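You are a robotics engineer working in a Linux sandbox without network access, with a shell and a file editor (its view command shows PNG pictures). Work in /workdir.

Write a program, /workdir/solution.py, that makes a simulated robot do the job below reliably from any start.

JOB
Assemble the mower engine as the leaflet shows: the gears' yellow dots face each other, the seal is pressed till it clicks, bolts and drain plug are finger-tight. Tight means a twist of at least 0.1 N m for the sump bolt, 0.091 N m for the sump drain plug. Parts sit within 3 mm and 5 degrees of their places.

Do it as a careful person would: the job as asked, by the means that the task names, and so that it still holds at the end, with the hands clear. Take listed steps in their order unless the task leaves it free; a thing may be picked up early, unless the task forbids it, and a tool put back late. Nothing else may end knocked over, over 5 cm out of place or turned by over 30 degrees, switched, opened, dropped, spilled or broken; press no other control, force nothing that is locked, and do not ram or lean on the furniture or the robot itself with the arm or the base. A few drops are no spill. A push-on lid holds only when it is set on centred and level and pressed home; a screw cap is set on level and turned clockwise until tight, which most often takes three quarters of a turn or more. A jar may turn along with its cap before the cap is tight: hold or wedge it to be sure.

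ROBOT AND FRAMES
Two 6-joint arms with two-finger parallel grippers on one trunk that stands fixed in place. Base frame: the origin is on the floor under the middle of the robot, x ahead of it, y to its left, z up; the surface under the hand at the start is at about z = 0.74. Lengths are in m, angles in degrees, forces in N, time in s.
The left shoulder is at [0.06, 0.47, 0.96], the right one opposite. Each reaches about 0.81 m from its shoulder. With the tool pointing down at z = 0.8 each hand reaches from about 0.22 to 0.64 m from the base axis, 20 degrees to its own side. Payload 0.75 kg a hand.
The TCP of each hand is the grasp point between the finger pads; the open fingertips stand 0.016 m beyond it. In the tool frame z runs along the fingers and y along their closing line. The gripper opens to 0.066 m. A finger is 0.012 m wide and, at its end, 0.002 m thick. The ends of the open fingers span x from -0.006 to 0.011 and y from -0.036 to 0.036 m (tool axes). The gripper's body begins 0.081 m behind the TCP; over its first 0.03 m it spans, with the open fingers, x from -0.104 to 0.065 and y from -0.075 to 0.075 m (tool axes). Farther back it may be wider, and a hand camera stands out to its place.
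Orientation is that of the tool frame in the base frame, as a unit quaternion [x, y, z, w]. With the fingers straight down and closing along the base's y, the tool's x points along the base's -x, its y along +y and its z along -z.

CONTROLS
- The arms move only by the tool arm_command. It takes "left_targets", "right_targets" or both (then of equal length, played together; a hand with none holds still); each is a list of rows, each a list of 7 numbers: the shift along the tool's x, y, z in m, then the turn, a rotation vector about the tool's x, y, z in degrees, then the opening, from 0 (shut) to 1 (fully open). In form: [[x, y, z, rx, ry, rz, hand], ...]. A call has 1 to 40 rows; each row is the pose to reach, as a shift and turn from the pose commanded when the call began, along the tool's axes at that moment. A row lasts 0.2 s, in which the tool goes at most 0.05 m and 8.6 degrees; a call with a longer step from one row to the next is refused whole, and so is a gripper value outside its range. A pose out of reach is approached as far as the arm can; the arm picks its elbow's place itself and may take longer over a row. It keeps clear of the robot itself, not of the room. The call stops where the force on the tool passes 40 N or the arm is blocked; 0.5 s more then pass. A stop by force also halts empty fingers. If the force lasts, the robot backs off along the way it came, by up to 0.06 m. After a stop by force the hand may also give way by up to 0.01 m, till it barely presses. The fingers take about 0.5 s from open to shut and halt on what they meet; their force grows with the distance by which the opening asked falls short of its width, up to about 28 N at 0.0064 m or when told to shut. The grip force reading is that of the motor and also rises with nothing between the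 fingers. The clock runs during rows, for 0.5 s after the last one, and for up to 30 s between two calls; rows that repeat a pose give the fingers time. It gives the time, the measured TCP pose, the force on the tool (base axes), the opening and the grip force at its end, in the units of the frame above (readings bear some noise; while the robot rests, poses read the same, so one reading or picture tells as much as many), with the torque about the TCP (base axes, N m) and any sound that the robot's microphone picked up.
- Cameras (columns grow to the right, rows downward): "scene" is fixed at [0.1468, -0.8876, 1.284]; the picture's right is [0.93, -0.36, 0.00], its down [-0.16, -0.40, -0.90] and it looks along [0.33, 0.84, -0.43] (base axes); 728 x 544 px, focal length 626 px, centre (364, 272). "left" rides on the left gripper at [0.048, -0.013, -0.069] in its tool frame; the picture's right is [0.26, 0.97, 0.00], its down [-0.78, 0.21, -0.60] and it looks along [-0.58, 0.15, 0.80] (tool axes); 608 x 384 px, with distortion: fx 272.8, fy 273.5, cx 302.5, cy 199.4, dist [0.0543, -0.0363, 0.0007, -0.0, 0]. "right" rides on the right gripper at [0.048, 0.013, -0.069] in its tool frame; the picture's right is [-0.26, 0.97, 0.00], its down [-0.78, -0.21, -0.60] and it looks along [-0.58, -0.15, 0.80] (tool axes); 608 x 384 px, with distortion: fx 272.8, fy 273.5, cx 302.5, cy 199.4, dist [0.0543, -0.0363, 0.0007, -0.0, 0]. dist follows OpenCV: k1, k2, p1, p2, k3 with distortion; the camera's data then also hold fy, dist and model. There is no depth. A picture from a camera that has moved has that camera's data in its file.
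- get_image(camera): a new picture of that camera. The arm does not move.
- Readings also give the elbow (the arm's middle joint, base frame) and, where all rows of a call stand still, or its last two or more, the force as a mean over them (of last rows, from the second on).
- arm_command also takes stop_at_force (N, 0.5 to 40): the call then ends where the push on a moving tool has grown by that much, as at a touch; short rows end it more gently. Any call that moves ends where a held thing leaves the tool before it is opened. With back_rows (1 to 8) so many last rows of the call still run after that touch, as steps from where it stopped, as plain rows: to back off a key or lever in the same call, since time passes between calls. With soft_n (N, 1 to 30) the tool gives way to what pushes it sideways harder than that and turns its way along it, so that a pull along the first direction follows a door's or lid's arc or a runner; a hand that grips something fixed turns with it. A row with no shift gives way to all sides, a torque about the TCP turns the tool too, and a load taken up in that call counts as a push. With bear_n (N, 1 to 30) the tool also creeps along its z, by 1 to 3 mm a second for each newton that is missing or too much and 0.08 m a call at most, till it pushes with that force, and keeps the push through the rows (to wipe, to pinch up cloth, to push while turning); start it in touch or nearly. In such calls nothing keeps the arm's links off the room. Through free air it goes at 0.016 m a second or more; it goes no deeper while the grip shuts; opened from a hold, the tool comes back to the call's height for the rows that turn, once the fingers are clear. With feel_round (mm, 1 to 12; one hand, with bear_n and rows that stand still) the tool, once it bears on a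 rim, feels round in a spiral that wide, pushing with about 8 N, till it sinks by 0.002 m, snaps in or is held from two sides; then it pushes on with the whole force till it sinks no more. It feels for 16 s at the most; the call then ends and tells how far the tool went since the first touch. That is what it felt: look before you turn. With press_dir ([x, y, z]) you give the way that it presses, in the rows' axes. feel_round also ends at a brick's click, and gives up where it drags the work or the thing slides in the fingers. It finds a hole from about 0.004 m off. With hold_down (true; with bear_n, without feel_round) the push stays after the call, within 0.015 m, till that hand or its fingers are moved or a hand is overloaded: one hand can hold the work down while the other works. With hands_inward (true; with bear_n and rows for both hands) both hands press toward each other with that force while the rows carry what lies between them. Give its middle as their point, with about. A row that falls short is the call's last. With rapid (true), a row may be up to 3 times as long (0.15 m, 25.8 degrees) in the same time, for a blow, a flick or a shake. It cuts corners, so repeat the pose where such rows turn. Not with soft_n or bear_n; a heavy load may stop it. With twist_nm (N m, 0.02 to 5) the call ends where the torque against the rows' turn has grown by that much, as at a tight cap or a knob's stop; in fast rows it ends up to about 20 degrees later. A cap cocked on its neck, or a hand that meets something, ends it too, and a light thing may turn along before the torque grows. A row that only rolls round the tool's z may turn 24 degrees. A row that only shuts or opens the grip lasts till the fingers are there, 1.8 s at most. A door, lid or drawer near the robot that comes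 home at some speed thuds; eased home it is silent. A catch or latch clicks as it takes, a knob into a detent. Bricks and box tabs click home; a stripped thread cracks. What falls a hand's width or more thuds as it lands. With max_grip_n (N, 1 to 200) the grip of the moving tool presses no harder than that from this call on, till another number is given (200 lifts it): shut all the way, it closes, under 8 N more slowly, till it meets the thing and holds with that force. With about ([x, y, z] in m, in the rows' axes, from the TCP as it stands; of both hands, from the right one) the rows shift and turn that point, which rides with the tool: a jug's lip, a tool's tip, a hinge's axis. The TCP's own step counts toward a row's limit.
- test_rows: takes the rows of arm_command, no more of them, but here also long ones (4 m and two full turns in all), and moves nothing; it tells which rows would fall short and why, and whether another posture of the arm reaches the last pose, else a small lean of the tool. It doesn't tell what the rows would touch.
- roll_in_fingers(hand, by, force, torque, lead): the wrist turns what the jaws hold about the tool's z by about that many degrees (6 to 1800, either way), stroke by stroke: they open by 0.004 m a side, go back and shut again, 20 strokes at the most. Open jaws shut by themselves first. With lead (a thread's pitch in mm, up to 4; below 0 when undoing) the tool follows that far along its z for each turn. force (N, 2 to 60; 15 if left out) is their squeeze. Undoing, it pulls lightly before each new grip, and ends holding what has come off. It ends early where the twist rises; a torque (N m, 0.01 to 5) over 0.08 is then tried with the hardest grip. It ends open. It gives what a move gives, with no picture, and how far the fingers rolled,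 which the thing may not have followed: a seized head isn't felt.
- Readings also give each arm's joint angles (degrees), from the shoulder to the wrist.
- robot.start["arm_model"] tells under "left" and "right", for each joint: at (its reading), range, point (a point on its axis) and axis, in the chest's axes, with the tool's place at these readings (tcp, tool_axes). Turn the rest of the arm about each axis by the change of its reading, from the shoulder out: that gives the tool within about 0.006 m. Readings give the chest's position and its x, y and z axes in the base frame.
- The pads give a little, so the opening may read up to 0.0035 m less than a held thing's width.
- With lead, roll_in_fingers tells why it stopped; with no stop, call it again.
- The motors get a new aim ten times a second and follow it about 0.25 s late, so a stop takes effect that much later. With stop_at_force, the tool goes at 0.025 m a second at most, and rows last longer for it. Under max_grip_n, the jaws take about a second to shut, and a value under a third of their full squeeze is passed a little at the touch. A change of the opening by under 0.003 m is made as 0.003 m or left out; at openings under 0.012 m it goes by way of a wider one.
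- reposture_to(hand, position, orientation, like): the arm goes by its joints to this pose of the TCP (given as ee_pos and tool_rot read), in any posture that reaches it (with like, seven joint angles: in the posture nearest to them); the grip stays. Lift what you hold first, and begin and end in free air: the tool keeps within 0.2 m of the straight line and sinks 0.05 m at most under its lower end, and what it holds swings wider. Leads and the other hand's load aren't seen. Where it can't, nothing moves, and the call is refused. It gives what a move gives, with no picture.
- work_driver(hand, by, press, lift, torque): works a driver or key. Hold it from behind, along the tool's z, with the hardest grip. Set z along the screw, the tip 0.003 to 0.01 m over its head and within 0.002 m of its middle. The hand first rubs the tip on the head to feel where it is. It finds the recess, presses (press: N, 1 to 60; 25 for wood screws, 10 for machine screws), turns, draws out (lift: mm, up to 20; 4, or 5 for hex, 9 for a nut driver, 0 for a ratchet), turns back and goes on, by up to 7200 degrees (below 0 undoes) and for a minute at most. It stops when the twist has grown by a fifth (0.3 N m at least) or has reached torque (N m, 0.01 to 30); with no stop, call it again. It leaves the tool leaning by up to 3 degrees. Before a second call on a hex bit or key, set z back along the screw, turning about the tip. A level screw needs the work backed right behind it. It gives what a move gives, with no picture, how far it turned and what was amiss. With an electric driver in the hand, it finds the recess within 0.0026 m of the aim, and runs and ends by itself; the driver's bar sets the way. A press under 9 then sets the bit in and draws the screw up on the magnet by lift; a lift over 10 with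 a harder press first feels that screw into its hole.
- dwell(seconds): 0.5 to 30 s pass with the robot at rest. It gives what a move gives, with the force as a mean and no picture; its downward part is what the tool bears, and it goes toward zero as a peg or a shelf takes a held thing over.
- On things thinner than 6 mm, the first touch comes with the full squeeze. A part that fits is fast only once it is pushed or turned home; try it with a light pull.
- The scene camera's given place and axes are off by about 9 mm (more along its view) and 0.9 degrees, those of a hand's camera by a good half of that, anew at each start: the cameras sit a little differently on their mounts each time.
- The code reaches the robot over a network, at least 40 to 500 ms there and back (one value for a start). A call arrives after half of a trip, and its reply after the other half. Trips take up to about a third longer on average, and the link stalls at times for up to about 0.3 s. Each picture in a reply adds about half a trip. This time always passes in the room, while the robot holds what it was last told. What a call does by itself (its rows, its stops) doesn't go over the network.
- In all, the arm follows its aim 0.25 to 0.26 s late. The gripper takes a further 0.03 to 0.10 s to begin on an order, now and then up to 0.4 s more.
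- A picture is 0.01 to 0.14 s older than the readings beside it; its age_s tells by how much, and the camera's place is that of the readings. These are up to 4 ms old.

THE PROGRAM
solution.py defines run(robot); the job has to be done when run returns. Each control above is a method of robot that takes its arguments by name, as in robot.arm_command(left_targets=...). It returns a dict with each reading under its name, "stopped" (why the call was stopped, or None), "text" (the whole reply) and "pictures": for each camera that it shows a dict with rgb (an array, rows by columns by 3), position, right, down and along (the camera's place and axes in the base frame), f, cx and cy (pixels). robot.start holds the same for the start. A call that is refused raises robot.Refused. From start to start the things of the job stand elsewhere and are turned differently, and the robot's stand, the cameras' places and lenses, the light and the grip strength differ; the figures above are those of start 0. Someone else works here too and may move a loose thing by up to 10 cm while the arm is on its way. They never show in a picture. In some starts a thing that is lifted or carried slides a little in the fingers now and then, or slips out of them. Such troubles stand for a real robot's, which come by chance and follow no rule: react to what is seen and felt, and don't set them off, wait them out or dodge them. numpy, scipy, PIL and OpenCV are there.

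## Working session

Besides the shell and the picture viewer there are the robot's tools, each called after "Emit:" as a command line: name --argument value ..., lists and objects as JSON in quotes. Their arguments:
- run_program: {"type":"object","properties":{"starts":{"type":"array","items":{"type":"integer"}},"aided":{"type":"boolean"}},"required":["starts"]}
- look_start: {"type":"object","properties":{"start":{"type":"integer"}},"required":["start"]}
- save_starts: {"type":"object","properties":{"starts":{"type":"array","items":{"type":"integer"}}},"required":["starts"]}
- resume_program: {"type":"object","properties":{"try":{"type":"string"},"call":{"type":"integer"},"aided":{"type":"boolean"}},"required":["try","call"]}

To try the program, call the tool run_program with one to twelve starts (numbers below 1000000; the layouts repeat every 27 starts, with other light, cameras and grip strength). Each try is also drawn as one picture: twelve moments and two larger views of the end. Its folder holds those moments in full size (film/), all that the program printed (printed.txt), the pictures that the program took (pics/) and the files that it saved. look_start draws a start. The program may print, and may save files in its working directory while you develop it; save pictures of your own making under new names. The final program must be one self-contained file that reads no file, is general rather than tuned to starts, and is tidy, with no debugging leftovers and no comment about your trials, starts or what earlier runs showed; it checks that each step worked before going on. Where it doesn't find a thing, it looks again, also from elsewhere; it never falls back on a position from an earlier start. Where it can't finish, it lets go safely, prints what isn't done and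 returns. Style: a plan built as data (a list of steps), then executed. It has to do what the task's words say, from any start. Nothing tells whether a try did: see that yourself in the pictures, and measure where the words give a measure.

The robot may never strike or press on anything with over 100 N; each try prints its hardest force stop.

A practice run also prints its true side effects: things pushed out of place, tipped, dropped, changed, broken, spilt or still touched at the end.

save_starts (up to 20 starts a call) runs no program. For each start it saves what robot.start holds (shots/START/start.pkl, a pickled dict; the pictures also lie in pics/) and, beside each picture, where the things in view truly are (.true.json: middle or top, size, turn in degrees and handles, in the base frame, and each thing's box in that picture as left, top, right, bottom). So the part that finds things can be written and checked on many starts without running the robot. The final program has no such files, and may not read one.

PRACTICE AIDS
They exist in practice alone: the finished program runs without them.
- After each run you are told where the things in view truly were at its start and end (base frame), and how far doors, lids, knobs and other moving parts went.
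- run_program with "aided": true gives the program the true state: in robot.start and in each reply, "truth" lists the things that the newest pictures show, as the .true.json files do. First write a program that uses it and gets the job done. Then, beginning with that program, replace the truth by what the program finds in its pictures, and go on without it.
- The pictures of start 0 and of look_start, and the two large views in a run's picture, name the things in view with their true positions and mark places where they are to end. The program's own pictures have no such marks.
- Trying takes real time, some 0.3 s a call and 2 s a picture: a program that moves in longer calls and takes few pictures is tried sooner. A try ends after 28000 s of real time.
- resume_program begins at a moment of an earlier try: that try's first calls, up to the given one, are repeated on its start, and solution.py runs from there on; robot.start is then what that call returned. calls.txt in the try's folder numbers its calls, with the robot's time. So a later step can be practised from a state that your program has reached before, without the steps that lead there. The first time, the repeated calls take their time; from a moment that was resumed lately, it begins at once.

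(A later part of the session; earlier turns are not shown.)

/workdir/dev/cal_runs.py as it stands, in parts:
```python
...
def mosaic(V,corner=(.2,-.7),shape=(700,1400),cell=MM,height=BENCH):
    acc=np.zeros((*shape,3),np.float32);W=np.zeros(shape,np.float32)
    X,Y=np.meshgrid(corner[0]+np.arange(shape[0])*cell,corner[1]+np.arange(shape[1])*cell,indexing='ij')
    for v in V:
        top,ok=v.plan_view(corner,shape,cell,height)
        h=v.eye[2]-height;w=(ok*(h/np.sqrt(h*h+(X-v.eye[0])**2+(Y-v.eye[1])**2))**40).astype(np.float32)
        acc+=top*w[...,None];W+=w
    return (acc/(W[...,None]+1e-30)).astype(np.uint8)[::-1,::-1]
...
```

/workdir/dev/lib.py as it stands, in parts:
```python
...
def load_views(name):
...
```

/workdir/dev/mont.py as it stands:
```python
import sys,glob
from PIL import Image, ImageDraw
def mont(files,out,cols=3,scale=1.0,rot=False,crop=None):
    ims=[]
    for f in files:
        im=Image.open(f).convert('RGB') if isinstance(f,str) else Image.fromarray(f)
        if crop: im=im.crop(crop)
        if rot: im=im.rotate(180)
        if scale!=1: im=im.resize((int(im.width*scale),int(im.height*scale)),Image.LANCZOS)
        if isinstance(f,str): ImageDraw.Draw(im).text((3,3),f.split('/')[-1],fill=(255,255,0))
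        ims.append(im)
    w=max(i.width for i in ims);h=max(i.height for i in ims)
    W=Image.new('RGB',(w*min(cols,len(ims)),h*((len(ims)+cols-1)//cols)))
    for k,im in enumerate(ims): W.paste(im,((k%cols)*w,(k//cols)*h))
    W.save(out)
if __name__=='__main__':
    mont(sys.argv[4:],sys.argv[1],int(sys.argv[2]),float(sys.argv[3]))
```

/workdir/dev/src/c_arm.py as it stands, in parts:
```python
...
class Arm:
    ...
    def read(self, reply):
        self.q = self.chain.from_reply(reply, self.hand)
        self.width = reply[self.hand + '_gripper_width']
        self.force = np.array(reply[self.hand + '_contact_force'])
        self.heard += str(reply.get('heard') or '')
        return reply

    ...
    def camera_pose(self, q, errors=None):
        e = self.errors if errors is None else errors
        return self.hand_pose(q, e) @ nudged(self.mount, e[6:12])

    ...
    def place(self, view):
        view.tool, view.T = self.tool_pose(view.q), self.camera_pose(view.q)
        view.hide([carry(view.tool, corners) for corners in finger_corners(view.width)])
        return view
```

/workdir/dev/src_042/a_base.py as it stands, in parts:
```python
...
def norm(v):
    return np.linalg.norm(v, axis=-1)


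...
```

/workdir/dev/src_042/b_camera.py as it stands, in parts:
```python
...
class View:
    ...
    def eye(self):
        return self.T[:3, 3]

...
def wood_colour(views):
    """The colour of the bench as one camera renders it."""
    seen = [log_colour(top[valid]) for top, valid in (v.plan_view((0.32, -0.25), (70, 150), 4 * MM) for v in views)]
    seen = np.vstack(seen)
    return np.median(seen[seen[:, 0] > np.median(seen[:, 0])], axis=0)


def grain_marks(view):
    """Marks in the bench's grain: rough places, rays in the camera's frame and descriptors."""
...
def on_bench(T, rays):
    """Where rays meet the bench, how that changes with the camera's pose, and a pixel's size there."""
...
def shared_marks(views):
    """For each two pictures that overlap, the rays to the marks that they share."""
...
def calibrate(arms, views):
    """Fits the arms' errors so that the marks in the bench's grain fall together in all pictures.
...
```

```bash
cd /workdir/dev/src; cat g_find.py
```

```text
# ---------------------------------------------------------------------------- finding things

# Chromas against that of the bench, and how widely each strays.
GREY, BLUE, GREEN = (-0.24, -0.25, 0.13), (-0.85, -0.72, 0.4), (-0.7, 0.12, 0.3)
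YELLOW, RED, WOODEN = (-0.05, 0.52, 0.2), (0.3, -0.2, 0.3), (-0.03, 0.08, 0.2)

# How a kind looks: its colour, how many times it repeats in a turn (0: round), the leans (degrees)
# at which it comes to rest, the score of its edges when it fits, and the radius (mm) of its dot.
Looks = namedtuple('Looks', 'colour repeats leans score dot', defaults=(0,))
LOOKS = {
    'crankcase': Looks(GREY, 1, (0,), 0.78), 'leaflet': Looks(GREY, 1, (0,), 0.7), 'cover': Looks(GREY, 1, (0,), 0.78),
    'gasket': Looks(GREEN, 1, (0,), 0.85), 'camshaft': Looks(GREY, 1, (0, 49.5, 126), 0.55, 34),
    'pulley': Looks(YELLOW, 0, (0,), 0.79), 'bearing': Looks(RED, 0, (0,), 0.85), 'washer': Looks(YELLOW, 0, (0,), 0.88),
    'sleeve': Looks(BLUE, 0, (0, 90), 0.8), 'timing gear': Looks(GREY, 1, (0,), 0.55, 16.6), 'seal': Looks(GREY, 0, (0,), 0.86),
    'governor gear': Looks(GREY, 2, (0,), 0.45), 'plug': Looks(YELLOW, 6, (0, 104, 55), 0.58),
    'rack': Looks(WOODEN, 1, (0,), 0.85), 'gasket stand': Looks(WOODEN, 2, (0,), 0.75), 'washer stand': Looks(WOODEN, 2, (0,), 0.65),
    'bolt': Looks(GREY, 6, (82,), 0.58), 'dowel': Looks(GREY, 0, (0, 90), 0.65),
}
FIXTURES = ('crankcase', 'leaflet', 'rack', 'gasket stand', 'washer stand')
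KEYED, THREADED, BROAD = ('timing gear', 'camshaft', 'gasket', 'cover'), ('bolt', 'plug'), ('gasket', 'cover')
SLIM = ('sleeve', 'dowel', 'bolt', 'plug')
EVERYTHING = [*LOOKS, 'bolt', 'bolt', 'bolt', 'dowel']
NEXT_TEETH = np.arange(-8, 9) * DEG


def feet(kind):
    """The points of a part that have to find their holes or pins."""
    return np.c_[DOWELS_AT, [0, 0]] * MM if kind in BROAD else np.zeros((1, 3))


def likeness(tint, colour):
    return np.exp(-((tint[..., 0] - colour[0]) ** 2 + (tint[..., 1] - colour[1]) ** 2) / (2 * colour[2] ** 2))


def set_on_bench(thing):
    """The thing, turned as it is, resting on the bench with its middle over the origin."""
    return thing.at(shifted(thing.T, [*-thing.middle[:2], BENCH - thing.points(3000)[:, 2].min()]))


class Plan:
    """The bench from above, layer by layer: the level edges and the colours that the pictures agree on."""

    def __init__(self, views, corner, size):
        self.views, self.corner, self.shape = views, np.array(corner), np.round(np.divide(size, 2 * MM)).astype(int) * 2
        self.layers, self.open = {}, np.ones(self.shape, np.float32)

    def cells(self, points):
        return np.round((points[..., :2] - self.corner) / MM).astype(np.int32)

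    def bench(self):
        """The corners of the bench's top."""
        wood = (cv2.blur(self.layer(0)[..., 2], (9, 9)) > -0.07) & np.any(self.layer(0) != 0, -1)
        _, patches, sizes, _ = cv2.connectedComponentsWithStats(cv2.morphologyEx(np.uint8(wood), cv2.MORPH_OPEN, np.ones((31, 31))))
        areas = np.r_[0, sizes[1:, cv2.CC_STAT_AREA]]
        cells = np.argwhere((areas > areas.max() / 5)[patches])
        return self.corner + cv2.boxPoints(cv2.minAreaRect(cells.astype(np.float32))) * MM

    def restrict(self, outline, inside):
        """From now on looks only well inside a convex outline, or well outside it."""
        mask = cv2.fillConvexPoly(np.zeros(self.shape, np.uint8), cv2.convexHull(self.cells(outline)[:, ::-1].copy()), 1)
        self.open *= mask if inside else 1 - cv2.dilate(mask, np.ones((7, 7)))

    def layer(self, height, cell=1):
        """Edges as vectors of twice their angle, and tints, at this many millimetres."""
        if (height, cell) not in self.layers:
            self.layers[height, cell] = self.gather(height) if cell == 1 else \
                cv2.GaussianBlur(self.layer(height), (0, 0), 1.2)[::cell, ::cell] * np.float32([2, 2, 1, 1])
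        return self.layers[height, cell]

    def gather(self, height):
        total = np.zeros((*self.shape, 5), np.float32)
        for view in self.views:
            over = view.eye[2] - BENCH - height * MM
            first, last = (np.clip((view.eye[:2] + k * over - self.corner) / MM, 0, self.shape).astype(int) for k in (-1.3, 1.3))
            if (last - first).min() < 8:
                continue
            corner = self.corner + first * MM
            top, valid = view.plan_view(corner, last - first, MM, BENCH + height * MM)
            smooth = cv2.GaussianBlur(np.sqrt(top + np.float32(6)) @ Sighting.BLEND.T, (0, 0), 0.7)
            dx, dy = (cv2.Sobel(smooth, cv2.CV_32F, k, 1 - k, scale=1 / 8) for k in (0, 1))
            xx, xy, yy = (np.einsum('ijk,ijk->ij', a, b) for a, b in ((dx, dx), (dx, dy), (dy, dy)))
            x, y = (((corner[k] - view.eye[k] + np.arange((last - first)[k]) * MM) / over) ** 2 for k in (0, 1))
            weight = (valid / (1 + x[:, None] + y) ** 3 / over ** 2).astype(np.float32)
            share = weight / (xx + yy + 0.1)
            total[first[0]:last[0], first[1]:last[1]] += np.dstack(
                [(yy - xx) * share, -2 * xy * share, view.tint(top)[..., :2] * weight[..., None], weight])
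        return total[..., :4] / (total[..., 4:] + 0.1)

    def match(self, thing, cell):
        """How well a thing's edges and colour fit with it over each cell instead of over the origin."""
        half = int(thing.radius / MM / cell) + 8

        def stamp(points, values):
            kernel = np.zeros((2 * half + 1,) * 2, np.float32)
            np.add.at(kernel, tuple(np.round(points[:, :2] / MM / cell).astype(int).T + half), values)
            return kernel

        def layer_of(points):
            return int(np.median(points[:, 2] - BENCH) / MM / 4 + 0.5) * 4

        points, along = thing.shape.outline(carry(inverse(thing.T), thing.middle + UP))
        points, along = carry(thing.T, points), along @ thing.T[:3, :3].T
        height = layer_of(points)
        near = np.abs(points[:, 2] - BENCH - height * MM) < 6 * MM
        layer, angle = self.layer(height, cell), 2 * bearing(along[near].T)
        body = thing.points(20000)
        inside = (stamp(body[np.abs(body[:, 2] - BENCH - height * MM) < 10 * MM], 1) > 0).astype(np.float32)
        whole = (stamp(body, 1) > 0).astype(np.float32)
        around = cv2.dilate(whole, np.ones((3, 3)), iterations=5) - cv2.dilate(whole, np.ones((3, 3)))
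        colour = LOOKS[thing.kind].colour
        terms = [(likeness(layer[..., 2:], colour) * (colour is not WOODEN), inside / inside.sum() - 0.8 * around / around.sum()),
                 (layer[..., 0], stamp(points[near], np.cos(angle) / len(angle))),
                 (layer[..., 1], stamp(points[near], np.sin(angle) / len(angle)))]
        mask = self.open[::cell, ::cell]
        return mask * sum(cv2.filter2D(image * mask, -1, kernel, borderType=cv2.BORDER_CONSTANT) for image, kernel in terms)

    def guesses(self, kind, tilt, known):
        """The likeliest poses of a kind at one lean, apart from where known things are."""
        looks, size = LOOKS[kind], Thing(kind, pose()).radius
        cell = 2 if size > 30 * MM else 1
        whole = 2 * np.pi / (1 if tilt else looks.repeats) if tilt or (looks.repeats and not looks.dot and size > 20 * MM) else 1e-3
        trials = [set_on_bench(Thing(kind, pose(rotation=rot_z(turn) @ rot_y(tilt))))
                  for turn in np.arange(0, whole, np.clip(4 * MM / size, 2.5 * DEG, 15 * DEG))]
        best, which = -1.0, 0
        for i, trial in enumerate(trials):
            score = self.match(trial, cell)
            best, which = np.maximum(best, score), np.where(score > best, i, which)
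        peaks = np.argwhere((best == cv2.dilate(best, np.ones((13, 13)))) & (best > 0.1))
        for peak in peaks[np.argsort(-best[tuple(peaks.T)])]:
            trial, place = trials[which[tuple(peak)]], self.corner + peak * cell * MM
            if overlap(trial.at(shifted(trial.T, [*place, 0 if kind in FIXTURES else 14 * MM])), known) < 0.3:
                yield trial.at(shifted(trial.T, [*place, 0]))


def overlap(thing, others):
    """The share of a thing that lies in others."""
    points = thing.points(150)
    inside = np.zeros(len(points), bool)
    for other in others:
        if other is not thing and norm(other.middle - thing.middle) < other.radius + thing.radius:
            inside |= other.holds(points)
    return inside.mean()


def tints(points, sights, others):
    """The mean tint at each of these points, and which of them are seen."""
    total, count = np.zeros((len(points), 3)), np.zeros(len(points))
    for s in sights:
        seen = visible(points, s.view, others)
        total[seen] += s.view.tint(sample(s.view.rgb, s.view.project(points[seen])))
        count += seen
    return total / np.maximum(count, 1)[:, None], count > 0


def spun(T, angle):
    return T @ pose(rotation=rot_z(angle))


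def face_dot(thing, sights, others):
    """Turns a gear's pose so that its dot lies on the yellow one."""
    turns = np.arange(0, 360, 2) * DEG
    ring = np.c_[circle(LOOKS[thing.kind].dot * MM, count=180), np.full(180, thing.shape.faces[:, 2].min() + MM)]
    tint, seen = tints(carry(thing.T, ring), sights, others)
    yellow = np.clip(tint[:, 1] - np.median(tint[seen, 1]) - 0.15, 0, None) * seen if seen.any() else 0 * turns
    peak = turns[(yellow + np.roll(yellow, 1) + np.roll(yellow, -1)).argmax()]
    near = wrap(turns - peak)
    weight = yellow * (np.abs(near) < 4.5 / LOOKS[thing.kind].dot)
    return spun(thing.T, peak + (weight @ near) / (weight.sum() + 1e-9)), yellow.max() > 0.1


def rate(thing, sights, others):
    """About 1 for a thing whose edges and colour the pictures show."""
    looks = LOOKS[thing.kind]
    body = thing.shape.faces if lean(thing.T) < 0.3 else thing.shape.cloud[::len(thing.shape.cloud) // 150 | 1]
    tint, seen = tints(carry(thing.T, body) + 0.5 * MM * UP, sights, [o for o in others if o is not thing])
    colour = likeness(tint[seen], looks.colour).mean() if seen.any() else 0.0
    thing.parts = search([thing.T], sights)[1], colour  #dev
    return search([thing.T], sights)[1] / looks.score * min(1.0, 0.3 + colour / (0.7 if looks.colour is not RED else 0.5))


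def fit(thing, views, others, reach=4 * MM, rises=(0,), respin=True):
    """The thing where the pictures show it, within reach of where it is thought to be."""
    looks, fitted = LOOKS[thing.kind], thing.at(thing.T)
    others = [o for o in others if o is not thing]
    lying, grain = lean(thing.T) > 20 * DEG, max(MM, reach / 5)
    sights = sightings(fitted, views, others, reach + max(rises) + thing.radius / 5)
    if not sights:
        return fitted
    poses = [fitted.T]
    if lying or (looks.repeats and not looks.dot and thing.radius > 20 * MM):
        poses = [turned(fitted.T, rot_z(k * grain / thing.radius), thing.middle) for k in range(-3, 4)]
    if respin and looks.dot:
        poses = [spun(T, k * 0.6 / looks.dot) for T in poses for k in range(-3, 5)][::3 if lying else 2]
    fitted.T, _ = search(poses, sights, lattice(reach, grain, rises), grain)
    dotted = True
    for _ in range(2):
        if respin and looks.dot:
            fitted.T, dotted = face_dot(fitted, sights, others)
        elif respin and looks.repeats > 1 and looks.colour is not WOODEN:
            turns = np.arange(0, 360 / looks.repeats, 12) * DEG
            fitted.T, _ = search([spun(fitted.T, turn) for turn in turns], sights, lattice(MM, MM))
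        sights = sightings(fitted, views, others)
        if looks.dot:
            fitted.T, _ = search([spun(fitted.T, turn) for turn in NEXT_TEETH], sights, lattice(0.5 * MM, 0.5 * MM))
        raised = len(sights) > 1 and (lying or fitted.T[2, 3] > BENCH + MM)
        likely = freedom((2, 2, 1.5 if raised else 0.2), (2, 2, 3) if raised else (0, 0, 3 * bool(looks.repeats)))
        if lying and looks.repeats:
            likely = np.vstack([likely, np.r_[0, 0, 0, fitted.T[:3, 2] * 4 * DEG]])
        fitted.T = refine(fitted.T, sights, likely)
    fitted.score = rate(fitted, sights, others) * (1.0 if dotted else 0.7)
    return fitted


def perches(gasket):
    """The poses of the gasket on its seat, and with either eye or both on top of a dowel."""
    yield gasket.T
    first, second = carry(gasket.T, feet(gasket.kind))
    for (one, other), roll in itertools.product(np.array([(11, 0), (0, 11), (11, 11)]) * MM, np.arange(-8, 9, 4) * DEG):
        along = unit(second - first + UP * (other - one))
        yield shifted(turned(gasket.T, rot(along * roll) @ righting(unit(second - first), along), first), UP * one)


def fit_on_axis(thing, views, others, highest):
    """The thing where the pictures show it: in its place, or up to so much above it."""
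    if thing.kind == 'gasket':
        poses, turns = perches(thing), np.arange(-3, 4) * DEG
        steps, grain, likely = lattice(6 * MM, 1.5 * MM), 2 * MM, freedom((3, 3, 3), (3, 3, 2))
    else:
        poses = [shifted(thing.T, UP * rise) for rise in np.arange(0, highest + 3 * MM, 6 * MM)]
        turns = NEXT_TEETH if thing.kind in KEYED else np.arange(0, 60 if thing.kind in THREADED else 1, 10) * DEG
        steps, grain = lattice(0.5 * MM, 0.5 * MM, np.arange(-3, 4) * MM), MM
        likely = freedom((0.4, 0.4, 2), (0.2, 0.2, 2 * bool(LOOKS[thing.kind].repeats)))
    fits = []
    for T in poses:
        seen = thing.at(T)
        sights = sightings(seen, views, others, 12 * MM)
        seen.T = refine(search([spun(T, turn) for turn in turns], sights, steps, grain)[0], sights, likely)
        seen.score = rate(seen, sightings(seen, views, others), others) - 0.04 * bool(fits)
        fits.append(seen)
    return max(fits, key=lambda seen: seen.score)


def find(plan, kind, count, known):
    """The best fitting things of a kind, best first, that do not lie in known things or in each other."""
    size = Thing(kind, pose()).radius
    fits, found = [], []
    for tilt in LOOKS[kind].leans:
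        for guess in itertools.islice(plan.guesses(kind, tilt * DEG, known), count + (3 if size > 80 * MM else 7)):
            thing = fit(guess, plan.views, known)
            if kind not in FIXTURES and (thing.score < 0.93 or overlap(thing, known) > 0.1):
                fits.append(fit(guess, plan.views, known, rises=np.arange(0, 25, 2) * MM))
                fits[-1].score *= 0.95
            fits.append(thing)
            found = []
            for thing in sorted(fits, key=lambda t: -t.score):
                if overlap(thing, known + found) < 0.3 and not any(other.surrounds(thing.middle) for other in known + found):
                    found.append(thing)
            if sum(thing.score > 0.85 for thing in found) >= count:
                return found
    return found


def stand_under(gasket):
    return Thing('gasket stand', pose([*carry(gasket.T, [3 * MM, -25 * MM, 0])[:2], BENCH], rot_z(bearing(gasket.T[:, 0]))))


def find_all(views, kinds, known, bench=None, corner=(0.2, -0.7), size=(0.72, 1.4)):
    """Things of these kinds beside the known ones, and the bench's outline."""
    plan, found = Plan(views, corner, size), []
    bench = plan.bench() if bench is None else bench
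    plan.restrict(bench + unit(bench - bench.mean(0)) * 12 * MM, inside=True)
    for kind in sorted(set(kinds), key=list(LOOKS).index):
        for leaflet in (thing for thing in known + found if thing.kind == 'leaflet'):
            plan.restrict(leaflet.points(20000), inside=False)
        count = list(kinds).count(kind)
        if kind == 'gasket stand':
            fits = [fit(stand_under(thing), views, known + found) for thing in found if thing.kind == 'gasket']
        else:
            fits = find(plan, kind, count, known + found)
        report(kind, count, fits)  #dev
        found += [thing for thing in fits[:count] if thing.score > (0.65 if kind in FIXTURES else 0.55)]
    return found, bench
```

```bash
cd /workdir/dev/src; cat f_fit.py; cat ../t_find.py
```

```text
# ---------------------------------------------------------------------------- fitting shapes to pictures

class Thing:
    def __init__(self, kind, T, score=0.0):
        self.kind, self.shape, self.T, self.score = kind, SHAPES[kind], T, score

    def at(self, T):
        return Thing(self.kind, T)

    def points(self, count=300):
        return carry(self.T, self.shape.cloud[::(len(self.shape.cloud) // count) | 1])

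    def holds(self, points):
        return self.shape.holds(carry(inverse(self.T), points) / MM)

    def surrounds(self, point):
        """Whether a point lies in the middle of a small thing, be it in its bore."""
        half = np.maximum((self.shape.high - self.shape.low) * [0.35, 0.35, 0.5], [7 * MM, 7 * MM, 0])
        return self.radius < 70 * MM and (np.abs((point - self.middle) @ self.T[:3, :3]) < half).all()

    @property
    def middle(self):
        return carry(self.T, (self.shape.low + self.shape.high) / 2)

    @property
    def radius(self):
        return norm(self.shape.high - self.shape.low) / 2

    def blocks(self, points, eye):
        back = inverse(self.T)
        return self.shape.blocks(carry(back, points), carry(back, eye))


def visible(points, view, others):
    seen = view.sees(view.project(points), 4) & ((points - view.eye) @ view.T[:3, 2] > 0.02)
    if seen.any():
        middle = points[seen].mean(0)
        way, spread = middle - view.eye, norm(points[seen] - middle).max()
        for other in others:
            nearest = view.eye + way * np.clip((other.middle - view.eye) @ way / (way @ way), 0, 1)
            if seen.any() and norm(nearest - other.middle) < other.radius + spread:
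                seen[seen] = ~other.blocks(points[seen] + 1.2 * MM * unit(view.eye - points[seen]), view.eye)
    return seen


class Sighting:
    """The edges of a thing that one picture should show, and the picture's contrast around them.

    The gasket has the same edges as the rim that it lies on, so only its colour counts.
    """

    BLEND = np.array([[0.33, 0.4, 0.27], [0.8, -0.8, 0], [0.3, 0.3, -0.6]], np.float32)
    GREENNESS = np.array([[-0.6, 1, -0.4]] * 3, np.float32) * 0.7

    def __init__(self, thing, view, others, reach):
        edges, blend = (thing.shape.silhouette, self.GREENNESS) if thing.kind == 'gasket' else (thing.shape.outline, self.BLEND)
        points, along = edges(carry(inverse(thing.T), view.eye))
        seen = visible(carry(thing.T, points), view, others)
        self.view, self.points, self.along, self.count = view, points[seen], along[seen], seen.sum()
        self.pixel = (thing.middle - view.eye) @ view.T[:3, 2] / view.focal[0]
        if self.count:
            uv, pad = view.project(carry(thing.T, self.points)), min(reach / abs(self.pixel), 150) + 8
            self.corner = np.maximum(uv.min(0) - pad, 0).astype(int)
            right, bottom = (uv.max(0) + pad).astype(int)
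            self.image = np.sqrt(view.rgb[self.corner[1]:bottom, self.corner[0]:right] + np.float32(6)) @ blend.T

    def lay(self, T):
        """The edges' pixels, their normals, and how the pixels follow a nudge of the thing."""
        points = carry(T, self.points)
        uv = self.view.project(points)
        slope = np.stack([self.view.project(points + 1e-5 * e) - uv for e in np.eye(3)], -1) * 1e5
        along = unit(np.einsum('nij,nj->ni', slope, self.along @ T[:3, :3].T))
        follow = np.concatenate([slope, np.cross((points - T[:3, 3])[:, None], slope)], 2)
        return uv - self.corner, along[:, ::-1] * [1, -1], follow

    def blur(self, sigma):
        smooth = cv2.GaussianBlur(self.image, (0, 0), sigma)
        du, dv = (cv2.Sobel(smooth, cv2.CV_32F, 1 - k, k, scale=np.hypot(sigma, 1) / 8) for k in (0, 1))
        self.tensor = np.stack([(du * du).sum(2), (du * dv).sum(2), (dv * dv).sum(2)], -1)

    def answer(self, uv, normal):
        """From 0 to 1, how well the picture shows an edge with this normal at each pixel."""
        a, b, c = np.moveaxis(sample(self.tensor, uv), -1, 0)
        across = np.maximum(a * normal[..., 0] ** 2 + 2 * b * normal[..., 0] * normal[..., 1] + c * normal[..., 1] ** 2, 0)
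        return across / (across + 4 * np.maximum(a + c - across, 0) + 0.04)

    def nearest_edges(self, uv, normal, reach):
        """How far along its normal each edge lies from one in the picture, and how clear that one is."""
        steps = np.arange(-reach - 1.5, reach + 1.6, 0.5)
        line = uv[:, None] + normal[:, None] * steps[:, None]
        profile = sum(sample(self.image, line + normal[:, None, ::-1] * [k, -k]) for k in (-0.8, 0, 0.8)) / 3
        strength, steps = norm(profile[:, 3:] - profile[:, :-3]), steps[:-3] + 0.75
        left, here, right = strength[:, :-2], strength[:, 1:-1], strength[:, 2:]
        clear = here ** 2 / (here ** 2 + 0.25) * (here >= left) * (here >= right)
        best = np.arange(len(uv)), (clear * np.sqrt(here) * np.exp(-(steps[1:-1] / reach) ** 2 * 1.5)).argmax(1)
        between = (right - left)[best] / np.maximum((2 * here - left - right)[best], 1e-6) / 4
        return steps[1:-1][best[1]] + np.clip(between, -0.25, 0.25), clear[best]


def sightings(thing, views, others=(), reach=4 * MM, most=6):
    """The pictures that show a thing best."""
    def merit(view):
        return unit(view.eye - thing.middle)[2] - 4 * norm(view.eye - thing.middle)

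    found, others = [], [o for o in others if o is not thing]
    for view in sorted(views, key=merit, reverse=True):
        if len(found) < most and visible(thing.points(24), view, ()).any():
            sighting = Sighting(thing, view, others, reach)
            found += [sighting] if sighting.count > 7 else []
    return found


def search(poses, sights, steps=np.zeros((1, 6)), grain=0.0):
    """Of these poses with each of these nudges, the one whose edges fall best on those in the pictures, and its score."""
    total, count = np.zeros((len(poses), len(steps))), 1e-9
    for s in sights:
        s.blur(max(0.6, 0.6 * grain / s.pixel))
        for scores, T in zip(total, poses):
            uv, normal, follow = (a[::1 + s.count // 150] for a in s.lay(T))
            scores += s.answer(uv + (follow @ steps.T).transpose(2, 0, 1), normal).mean(1) * min(s.count, 60)
        count += min(s.count, 60)
    i, j = np.unravel_index(total.argmax(), total.shape)
    return nudged(poses[i], steps[j]), total[i, j] / count


def refine(T, sights, freedom, reaches=(3, 2, 1.5, 1.5)):
    """Draws a pose onto the pictures' edges. The rows of freedom are the nudges that are likely."""
    start, amount = T, np.zeros(len(freedom))
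    for reach in reaches:
        rows, misses, weights = [np.zeros((0, len(freedom)))], [[]], [[]]
        for s in sights:
            uv, normal, follow = s.lay(T)
            miss, clear = s.nearest_edges(uv, normal, reach)
            rows.append(np.einsum('ni,nij->nj', normal, follow) @ freedom.T)
            misses.append(miss)
            weights.append(clear * min(1.0, (60 / s.count) ** 0.5))
        J, miss, clear = np.vstack(rows), np.concatenate(misses), np.concatenate(weights)
        step = np.zeros(len(freedom))
        for _ in range(4):
            w = 2 * clear / (1 + ((miss - J @ step) / (0.35 * reach)) ** 2) ** 1.5
            step = np.linalg.solve((J.T * w) @ J + np.eye(len(step)), (J.T * w) @ miss - amount)
        amount += step
        T = nudged(start, amount @ freedom)
    return T


def freedom(shift=(0, 0, 0), turn=(0, 0, 0), axes=np.eye(3), lever=(0, 0, 0)):
    """Likely shifts (mm) and turns (degrees) along and about these axes, which meet a lever short of the origin."""
    rows = np.kron(np.eye(2), axes.T) * np.r_[np.multiply(shift, MM), np.multiply(turn, DEG)][:, None]
    rows[:, :3] += np.cross(rows[:, 3:], lever)
    return rows[rows.any(1)]


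def lattice(reach, grain, rises=(0,)):
    """Level shifts within reach, at each of these rises."""
    steps = np.arange(-round(reach / grain), round(reach / grain) + 1) * grain
    return np.array([(x, y, z, 0, 0, 0) for x in steps for y in steps for z in rises if np.hypot(x, y) <= reach * 1.1])


class Fingertips:
    """The edges of the open fingers that stand out in their own camera's pictures."""

    def __init__(self, view):
        ends = np.array([corners[[[0, 1], [2, 5], [3, 7]]] for corners in finger_corners(view.width)]).reshape(-1, 2, 3)
        along = np.repeat(ends[:, 1] - ends[:, 0], 20, 0)
        self.edges = np.repeat(ends[:, 0], 20, 0) + along * np.tile(np.linspace(0.05, 0.8, 20), 6)[:, None], unit(along)
        self.kind, self.T, self.middle, self.shape = 'fingers', view.tool, view.tool[:3, 3], self

    def outline(self, eye):
        return self.edges


def find_fingertips(arm, views):
    """Places the fingers in front of their camera; they are what stays sharp in the mean of its pictures."""
    own = [v for v in views if v.arm is arm]
    mean = copy.copy(own[-1])
    mean.rgb, mean.hidden = sum(v.rgb.astype(np.float32) for v in own) / len(own), None
    sights = [Sighting(Fingertips(mean), mean, (), 6 * MM)]
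    T, _ = search([mean.tool], sights, lattice(3.5 * MM, 0.5 * MM, np.arange(-3, 3.1, 0.5) * MM), 0.5 * MM)
    T = refine(T, sights, freedom((2, 2, 2), (0, 0, 0.1), T[:3, :3]))
    arm.tips = arm.tips @ inverse(mean.tool) @ T
    for v in own:
        arm.place(v)
import lib
from lib import *
from cal_runs import mosaic
def report(kind,count,F):
    out=[];bad=len(F)<count
    for i,f in enumerate(F[:count+1]):
        own=[e for e in TR if NAMES[e['name']]==kind]
        d=min([norm(e['centre']-f.middle) for e in own] or [0]) if len(own)==count else 0;z=(f.points(3000)[:,2].min()-BENCH)/MM
        out.append('%s%.2f(%.2f %.2f) z%.0f l%.0f %s'%('' if i<count else '| ',f.score,*getattr(f,'parts',(0,0)),z,lean(f.T)/DEG,'' if d<.014 else '?(%.2f,%.2f)'%tuple(f.middle[:2])))
        bad|=(i<count and (f.score<.85 or d>.014 or (abs(z)>1.5 and kind!='gasket'))) or (i==count and f.score>.6)
    if bad: print('%-13s'%kind,'  '.join(out))
lib.report=report
for n in map(int,sys.argv[1:]):
  A,V,D=load_views(f'/workdir/data/s{n}.pkl');TR=all_truth(n);t=time.time();print('== start',n)
  K,bench=find_all(V,EVERYTHING,[]);print('  t%.0f'%(time.time()-t),len(K),'bench %.3f x %.3f'%tuple(sorted(norm(bench-np.roll(bench,1,0))[:2])))
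  pickle.dump(([(k.kind,k.T,k.score) for k in K],bench),open(f'/workdir/data/k{n}.pkl','wb'))
  im=np.ascontiguousarray(mosaic(V));px=lambda p:(int(1399-(p[1]+.7)/MM),int(699-(p[0]-.2)/MM))
  cv2.polylines(im,[np.array([px(p) for p in bench])],True,(0,255,255))
  for k in K:
    for p in carry(k.T,k.shape.outline(carry(inverse(k.T),k.middle+UP))[0]): cv2.circle(im,px(p),0,(255,0,255))
    cv2.putText(im,k.kind[:6],px(k.middle+[.012,-.008,0]),0,.45,(0,255,255))
  cv2.imwrite(f'/workdir/v/f{n}.png',im[...,::-1])
```

```bash
cd /workdir/dev; for s in 28 29 30 31 32 33 34 35; do cp ../runs/053_start$s/survey1.pkl ../data/s$s.pkl; done; cat src/b_camera.py; python - <<'E'
from lib import *
from cal_runs import mosaic
ims=[]
for n in (31,33):
    A,V,D=load_views(f'/workdir/data/s{n}.pkl')
    for a in A.values(): print(n,a.hand,a.errors/a.SPREAD,a.wood)
    im=mosaic(V);ims.append(cv2.resize(im,None,fx=.7,fy=.7,interpolation=cv2.INTER_AREA))
cv2.imwrite('/workdir/v/a.png',np.vstack(ims)[...,::-1])
E
```

```text
# ---------------------------------------------------------------------------- cameras

class View:
    """A picture with its camera's lens and pose."""

    def __init__(self, picture):
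        self.rgb = np.ascontiguousarray(picture['rgb'], np.uint8)
        u, _, vt = np.linalg.svd(np.c_[picture['right'], picture['down'], picture['along']])
        self.T = pose(picture['position'], u @ vt)
        self.focal = np.array([picture['f'], picture.get('fy', picture['f'])], float) * 1.0027
        self.centre = np.array([picture['cx'] - 0.5, picture['cy']], float)
        self.dist = np.array(picture.get('dist', np.zeros(5)), float)
        self.arm = self.q = self.tool = self.width = self.hidden = None

    @property
    def eye(self):
        return self.T[:3, 3]

    def project(self, points):
        c = (points - self.eye) @ self.T[:3, :3]
        z = np.maximum(c[..., 2], 1e-4)
        x, y = np.clip(c[..., 0] / z, -6, 6), np.clip(c[..., 1] / z, -6, 6)
        k1, k2, p1, p2, _ = self.dist
        r2 = np.minimum(x * x + y * y, 2.2)
        k = 1 + r2 * (k1 + k2 * r2)
        return np.stack([x * k + 2 * p1 * x * y + p2 * (r2 + 2 * x * x),
                         y * k + 2 * p2 * x * y + p1 * (r2 + 2 * y * y)], -1) * self.focal + self.centre

    def hide(self, bodies, margin=3):
        """Marks the pixels that these convex bodies, given by their corners, cover."""
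        self.hidden = np.zeros(self.rgb.shape[:2], np.uint8)
        for corners in bodies:
            between = corners[:, None, None] + (corners[None] - corners[:, None])[:, :, None] * np.linspace(0, 1, 7)[:, None]
            ahead = between[(between - self.eye) @ self.T[:3, 2] > 0.01]
            cv2.fillConvexPoly(self.hidden, cv2.convexHull(np.round(self.project(ahead)).astype(np.int32)), 1)
        self.hidden = cv2.dilate(self.hidden, np.ones((2 * margin + 1,) * 2, np.uint8))

    def sees(self, uv, margin=2):
        """Which pixels lie in the picture and clear of the fingers."""
        rows, cols = self.rgb.shape[:2]
        u, v = uv[..., 0], uv[..., 1]
        inside = (u > margin) & (v > margin) & (u < cols - 1 - margin) & (v < rows - 1 - margin)
        if self.hidden is not None:
            inside &= self.hidden[np.clip(v + 0.5, 0, rows - 1).astype(int), np.clip(u + 0.5, 0, cols - 1).astype(int)] == 0
        return inside

    def tint(self, rgb):
        """Brightness and chroma against those of the bench."""
        return log_colour(rgb) - self.arm.wood

    def plan_view(self, corner, shape, cell, height=BENCH):
        """The picture laid on a level plane, rows along x and columns along y, and where it is valid."""
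        grid = np.empty((*shape, 3), np.float32)
        grid[..., 0] = (corner[0] + np.arange(shape[0]) * cell)[:, None]
        grid[..., 1] = (corner[1] + np.arange(shape[1]) * cell)[None]
        grid[..., 2] = height
        uv = self.project(grid).astype(np.float32)
        return cv2.remap(self.rgb, uv[..., 0], uv[..., 1], cv2.INTER_LINEAR), self.sees(uv)


def sample(image, uv):
    """The image's values at subpixel places."""
    flat = np.asarray(uv, np.float32).reshape(-1, 2)
    count = len(flat)
    flat = np.vstack([flat, np.zeros((-count % 512 if count else 512, 2), np.float32)]).reshape(-1, 512, 2)
    values = cv2.remap(image, flat, None, cv2.INTER_LINEAR, borderMode=cv2.BORDER_REPLICATE)
    return values.reshape(-1, *image.shape[2:])[:count].reshape(*uv.shape[:-1], *image.shape[2:])


def log_colour(rgb):
    """Logs of the ratios of red to green and of green to blue, and of the brightness."""
    return np.log(np.asarray(rgb, np.float32) + 4) @ np.array([[1, 0, 0.3], [-1, 1, 0.5], [0, -1, 0.2]], np.float32)


# ---------------------------------------------------------------------------- calibration

def wood_colour(views):
    """The colour of the bench as one camera renders it."""
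    seen = [log_colour(top[valid]) for top, valid in (v.plan_view((0.32, -0.25), (70, 150), 4 * MM) for v in views)]
    seen = np.vstack(seen)
    return np.median(seen[seen[:, 0] > np.median(seen[:, 0])], axis=0)


def grain_marks(view):
    """Marks in the bench's grain: rough places, rays in the camera's frame and descriptors."""
    cell, size = 0.8 * MM, 720
    corner = view.eye[:2] + view.T[:2, 2] * 0.1 - cell * size / 2
    top, valid = view.plan_view(corner, (size, size), cell)
    woody = valid & (view.tint(cv2.blur(top, (5, 5)))[..., 0] > -0.17)
    weight = woody.astype(np.float32)
    grey = np.log(cv2.cvtColor(top, cv2.COLOR_RGB2GRAY).astype(np.float32) + 8)
    grey = (grey - cv2.blur(grey * weight, (41, 41)) / (cv2.blur(weight, (41, 41)) + 1e-3)) * weight
    grey = np.clip(128 + 350 * grey, 0, 255).astype(np.uint8)
    sift = cv2.SIFT_create(1200, contrastThreshold=0.015, edgeThreshold=8)
    inner = (cv2.blur(weight, (13, 13)) > 0.93).astype(np.uint8)
    marks = list({k.pt: k for k in sift.detect(grey, inner)}.values())
    if len(marks) < 20:
        return None
    for k in marks:
        k.angle = 0
    marks, descriptors = sift.compute(grey, marks)
    places = corner + (np.array([k.pt[::-1] for k in marks]) - 0.25) * cell
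    rays = (np.c_[places, np.full(len(places), BENCH)] - view.eye) @ view.T[:3, :3]
    return places.astype(np.float32), rays / rays[:, 2:], descriptors


def match_marks(a, b):
    """The rays to the marks that two pictures share, or None."""
    cost = (a[2] ** 2).sum(1)[:, None] + (b[2] ** 2).sum(1)[None] - 2 * a[2] @ b[2].T
    for axis in (0, 1):
        cost[np.abs(a[0][:, None, axis] - b[0][None, :, axis]) > 0.09] = 1e9
    rows, best = np.arange(len(cost)), cost.argmin(1)
    first = cost[rows, best]
    cost[rows, best] = 1e9
    good = np.flatnonzero((first < 0.62 * cost.min(1)) & (first < 1e8))
    if len(good) < 14:
        return None
    _, agree = cv2.findHomography(a[0][good] / MM, b[0][best[good]] / MM, cv2.RANSAC, 1.2)
    if agree is None or agree.sum() < 14:
        return None
    good = good[agree[:, 0] > 0]
    good = good[::1 + len(good) // 90]
    return a[1][good], b[1][best[good]]


def on_bench(T, rays):
    """Where rays meet the bench, how that changes with the camera's pose, and a pixel's size there."""
    d = rays @ T[:3, :3].T
    arm = d * ((BENCH - T[2, 3]) / d[:, 2:])
    slide = np.concatenate([np.broadcast_to(np.eye(2), (len(d), 2, 2)), -(d[:, :2] / d[:, 2:])[..., None]], 2)
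    pixel = norm(arm) ** 1.5 / np.sqrt(T[2, 3] - BENCH) / 273
    return T[:2, 3] + arm[:, :2], np.concatenate([slide, np.cross(arm[:, None], slide)], 2), pixel


def shared_marks(views):
    """For each two pictures that overlap, the rays to the marks that they share."""
    marks = [grain_marks(v) for v in views]
    pairs = {}
    for (i, a), (j, b) in itertools.combinations(enumerate(marks), 2):
        if a and b and norm(np.median(a[0], 0) - np.median(b[0], 0)) < 0.27:
            pairs[i, j] = match_marks(a, b)
    return {pair: rays for pair, rays in pairs.items() if rays}


def calibrate(arms, views):
    """Fits the arms' errors so that the marks in the bench's grain fall together in all pictures.

    Returns the median of what the arms' models leave unexplained in the cameras' places.
    """
    for arm in arms:
        arm.wood = wood_colour([v for v in views if v.arm is arm])
    pairs = shared_marks(views)
    count, each = len(views), len(Arm.SPREAD)
    spread = np.tile(Arm.SPREAD, len(arms))
    size = 6 * count + len(spread)
    for loose in (30, 30, 20, 10, 5, 3, 2, 1, 1, 1, 1):
        H, g, left = np.zeros((size, size)), np.zeros(size), []
        for (i, j), (rays_i, rays_j) in pairs.items():
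            (Xi, Ji, si), (Xj, Jj, sj) = on_bench(views[i].T, rays_i), on_bench(views[j].T, rays_j)
            miss, noise = Xi - Xj, 0.4 * np.hypot(si, sj)
            for J, s, k, sign in ((Ji, si, i, 1), (Jj, sj, j, -1)):
                J[:, :, 2] -= sign * miss * (s * s / (si * si + sj * sj) / (views[k].eye[2] - BENCH))[:, None]
            w = 1 / np.hypot(noise, norm(miss) / (1.2 * loose))
            J = (np.concatenate([Ji, -Jj], 2) * w[:, None, None]).reshape(-1, 12)
            at = np.r_[6 * i + np.arange(6), 6 * j + np.arange(6)]
            H[np.ix_(at, at)] += J.T @ J
            g[at] += J.T @ (miss * w[:, None]).ravel()
        for i, v in enumerate(views):
            model = v.arm.camera_pose(v.q)
            slope = np.array([gap(model, v.arm.camera_pose(v.q, v.arm.errors + 1e-4 * e)) for e in np.eye(each)]).T * 1e4
            miss, noise = gap(model, v.T), loose * np.repeat([0.2 * MM, 0.04 * DEG], 3)
            w = 1 / noise / np.sqrt(1 + ((miss / noise) ** 2).sum() / 20)
            J = np.c_[np.eye(6), -slope] * w[:, None]
            at = np.r_[6 * i + np.arange(6), 6 * count + each * arms.index(v.arm) + np.arange(each)]
            H[np.ix_(at, at)] += J.T @ J
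            g[at] += J.T @ (miss * w)
            left.append(norm(miss[:3]))
        H[6 * count:, 6 * count:] += np.diag(spread ** -2)
        g[6 * count:] += np.concatenate([arm.errors for arm in arms]) / spread ** 2
        step = -np.linalg.solve(H, g)
        for i, v in enumerate(views):
            v.T = nudged(v.T, step[6 * i:6 * i + 6])
        for arm, change in zip(arms, step[6 * count:].reshape(len(arms), -1)):
            arm.errors = arm.errors + change
        for i, v in enumerate(views):
            if norm(v.eye - v.arm.camera_pose(v.q)[:3, 3]) > 2 * MM * loose:
                v.arm.place(v)
                pairs = {pair: rays for pair, rays in pairs.items() if i not in pair}
    for v in views:
        v.arm.place(v)
    return np.median(left)
31 left [ 0.   -0.18  0.37 -0.3   0.29  1.29 -0.65 -0.54  0.49 -0.59 -0.21 -0.05  0.04 -0.17 -0.39  0.    0.   -0.62  0.32  0.05 -0.07  0.26] [0.28 0.26 4.61]
31 right [ 0.  0.  0. -0.  0. -0.  0. -0.  0.  0.  0. -0.  0.  0.  0.  0. -0.  0. -0.  0. -0.  0.] [0.26 0.26 4.64]
33 left [ 0.95 -0.09 -0.73 -0.52  0.3   0.11 -0.44 -0.11 -0.18 -0.69  0.16 -0.    0.03 -0.16 -0.31  0.05 -0.86 -1.07  0.53  0.64  0.51  0.55] [0.32 0.37 4.66]
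33 right [ 1.26  0.43  0.22 -0.66 -0.1  -0.73 -0.58 -0.63  0.79  0.07 -0.04 -0.03  0.09  0.12  0.   -0.05  0.86 -0.52 -0.47 -1.75  0.41  0.38] [0.3  0.36 4.31]
```

View /workdir/v/a.png

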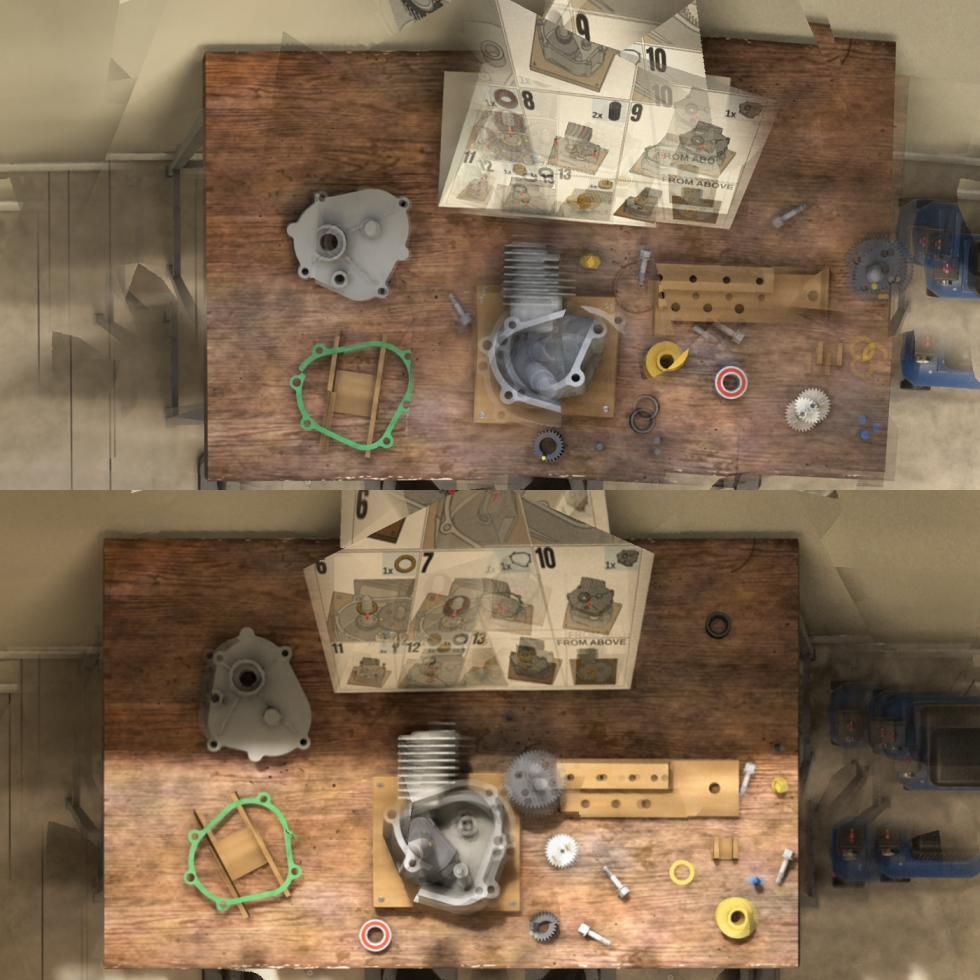

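```bash
cd /workdir/dev; cat > t_cal3.py <<'E'
from lib import *
for n in map(int,sys.argv[1:]):
    A,V,D=load_views(f'/workdir/data/s{n}.pkl');old={h:a.errors.copy() for h,a in A.items()}
    for a in A.values(): a.errors=a.errors*0;a.tips=np.eye(4)
    for v in V: v.arm.place(v)
    for a in A.values(): a.wood=wood_colour([v for v in V if v.arm is a])
    M=[grain_marks(v) for v in V];print(n,'marks',[len(m[0]) if m else 0 for m in M])
    P=shared_marks(V);print(' pairs',[sum(i in p for p in P) for i in range(len(V))], 'cross',sum((i<17)!=(j<17) for i,j in P))
    t=time.time();r=calibrate(list(A.values()),V);print(' res %.2f t%.0f'%(r/MM,time.time()-t),[np.abs(a.errors/a.SPREAD).max().round(1) for a in A.values()],[np.abs((a.errors-old[h])/a.SPREAD).max().round(1) for h,a in A.items()])
E
OMP_NUM_THREADS=1 python t_cal3.py 31 33 29; python - <<'E'
from lib import *
A,V,D=load_views('/workdir/data/s31.pkl')
ims=[cv2.resize(V[i].rgb,None,fx=.75,fy=.75) for i in (4,21,22,27)]
cv2.imwrite('/workdir/v/a.png',np.vstack([np.hstack(ims[:2]),np.hstack(ims[2:])])[...,::-1])
E
```

```text
31 marks [786, 626, 818, 740, 741, 777, 767, 867, 812, 744, 477, 781, 787, 744, 707, 668, 701, 841, 715, 728, 795, 756, 767, 367, 712, 713, 714, 796, 626, 680, 576, 565, 705, 724]
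 pairs [9, 8, 13, 10, 8, 13, 9, 9, 11, 9, 0, 6, 10, 15, 12, 12, 11, 10, 7, 8, 11, 7, 6, 9, 7, 8, 9, 6, 7, 12, 9, 9, 13, 13] cross 31
 res 0.00 t10 [np.float64(1.3), np.float64(0.0)] [np.float64(0.0), np.float64(0.0)]
33 marks [829, 811, 748, 743, 781, 752, 429, 831, 811, 808, 784, 816, 637, 468, 498, 505, 569, 580, 519, 647, 812, 782, 783, 306, 670, 693, 519, 429, 509, 608, 487, 462, 481, 617]
 pairs [7, 5, 8, 9, 6, 4, 10, 5, 7, 9, 4, 5, 8, 8, 10, 12, 13, 7, 4, 8, 8, 6, 9, 10, 8, 9, 6, 0, 4, 11, 13, 12, 10, 13] cross 26
 res 0.10 t10 [np.float64(1.1), np.float64(1.8)] [np.float64(0.0), np.float64(0.0)]
29 marks [813, 883, 821, 705, 775, 722, 807, 896, 899, 796, 820, 826, 796, 742, 757, 791, 685, 616, 785, 855, 763, 721, 646, 680, 770, 818, 775, 634, 664, 761, 762, 748, 674, 641]
 pairs [5, 3, 8, 7, 6, 10, 9, 5, 7, 6, 1, 4, 11, 10, 10, 12, 11, 8, 7, 8, 8, 3, 3, 5, 7, 6, 7, 3, 7, 7, 10, 6, 12, 12] cross 29
 res 0.08 t10 [np.float64(2.2), np.float64(2.6)] [np.float64(0.0), np.float64(0.0)]
```

View /workdir/v/a.png

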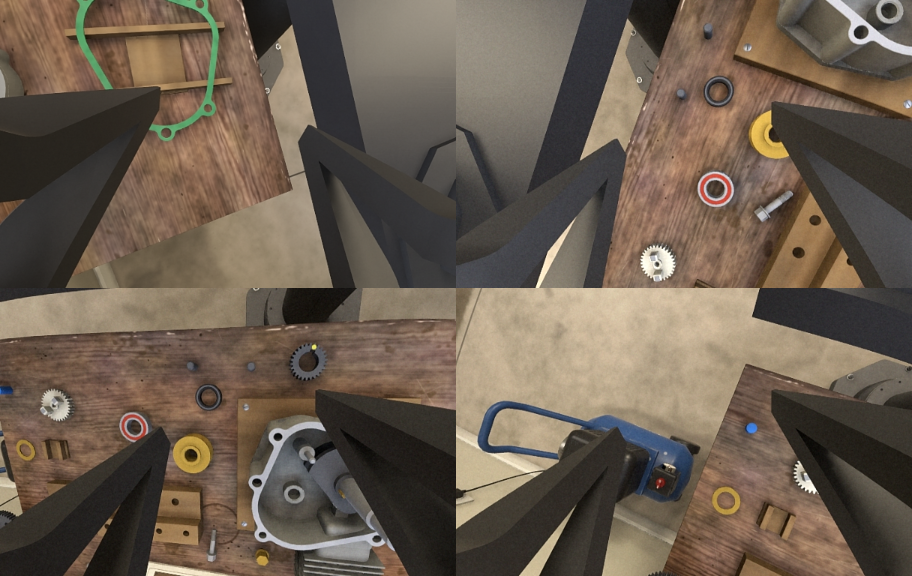

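```bash
cd /workdir/dev; python - <<'E'
import lib
from lib import *
src=open('src/b_camera.py').read()
i=src.index('def calibrate');code=src[i:].replace("        for i, v in enumerate(views):\n            if norm(v.eye","        print(loose,len(pairs),np.array([norm(v.eye-v.arm.camera_pose(v.q)[:3,3])/MM for v in views[17:]]).round(0),np.array([v.eye[2]-BENCH for v in views[17:22]]),(arms[1].errors/Arm.SPREAD)[:9].round(1))\n        for i, v in enumerate(views):\n            if norm(v.eye")
exec(code,lib.__dict__)
A,V,D=load_views(f'/workdir/data/s31.pkl')
for a in A.values(): a.errors=a.errors*0;a.tips=np.eye(4)
for v in V: v.arm.place(v)
P=shared_marks(V)
for (i,j),(a,b) in P.items():
    if j>=17:
        X=on_bench(V[i].T,a)[0];Y=on_bench(V[j].T,b)[0];m=X.mean(0)
        if m[0]<.22 or m[1]<-.59 or m[0]>.8: print(i,j,len(a),m,(X-Y).mean(0)/MM)
lib.calibrate(list(A.values()),V)
E
```

```text
25 31 14 [ 0.84 -0.23] [ 58.66 -79.27]
30 158 [ 21.  24.  37.  25.  17.  54. 139.  29.  29.  21.  42.  24.  21.  16.  34.   7.  13.] [0.26 0.3  0.3  0.29 0.22] [ 1.6 -2.2  1.4 -1.3  1.4 -0.3 -4.2 -0.5  5.9]
30 149 [26. 39. 44. 34. 27. 58.  0. 41. 36. 34. 42. 32. 28. 34. 44. 25. 32.] [0.25 0.28 0.28 0.29 0.21] [ 1.  -1.5  1.7 -1.1  0.7 -0.5 -3.4 -0.2  5. ]
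20 149 [33. 43. 46. 34. 24. 53.  0. 44. 38. 37. 40. 34. 28. 37. 43. 29. 34.] [0.25 0.27 0.28 0.28 0.21] [ 1.2 -0.8  1.6 -1.   0.6 -0.4 -3.6 -0.3  4.7]
10 99 [45.  0.  0. 32. 22.  0.  0.  0. 50. 48.  0. 36. 36. 33.  0. 26. 29.] [0.25 0.29 0.31 0.28 0.21] [ 1.5 -0.3  2.1 -0.8  0.6  0.1 -4.7  0.2  4. ]
5 55 [3. 2. 2. 2. 1. 1. 1. 2. 2. 2. 2. 2. 2. 2. 2. 2. 2.] [0.31 0.33 0.34 0.28 0.27] [ 0. -0. -0.  0. -0. -0.  0.  0. -0.]
3 55 [0. 0. 0. 0. 0. 0. 0. 0. 0. 0. 0. 0. 0. 0. 0. 0. 0.] [0.32 0.33 0.34 0.28 0.27] [-0. -0. -0.  0.  0. -0. -0. -0.  0.]
2 55 [0. 0. 0. 0. 0. 0. 0. 0. 0. 0. 0. 0. 0. 0. 0. 0. 0.] [0.32 0.33 0.34 0.28 0.27] [ 0.  0. -0. -0.  0. -0. -0. -0.  0.]
1 55 [0. 0. 0. 0. 0. 0. 0. 0. 0. 0. 0. 0. 0. 0. 0. 0. 0.] [0.32 0.33 0.34 0.28 0.27] [-0. -0. -0. -0. -0. -0. -0.  0. -0.]
1 55 [0. 0. 0. 0. 0. 0. 0. 0. 0. 0. 0. 0. 0. 0. 0. 0. 0.] [0.32 0.33 0.34 0.28 0.27] [ 0.  0.  0. -0.  0. -0. -0.  0.  0.]
1 55 [0. 0. 0. 0. 0. 0. 0. 0. 0. 0. 0. 0. 0. 0. 0. 0. 0.] [0.32 0.33 0.34 0.28 0.27] [ 0.  0. -0. -0. -0. -0.  0. -0. -0.]
1 55 [0. 0. 0. 0. 0. 0. 0. 0. 0. 0. 0. 0. 0. 0. 0. 0. 0.] [0.32 0.33 0.34 0.28 0.27] [ 0.  0.  0. -0.  0. -0.  0. -0.  0.]
```

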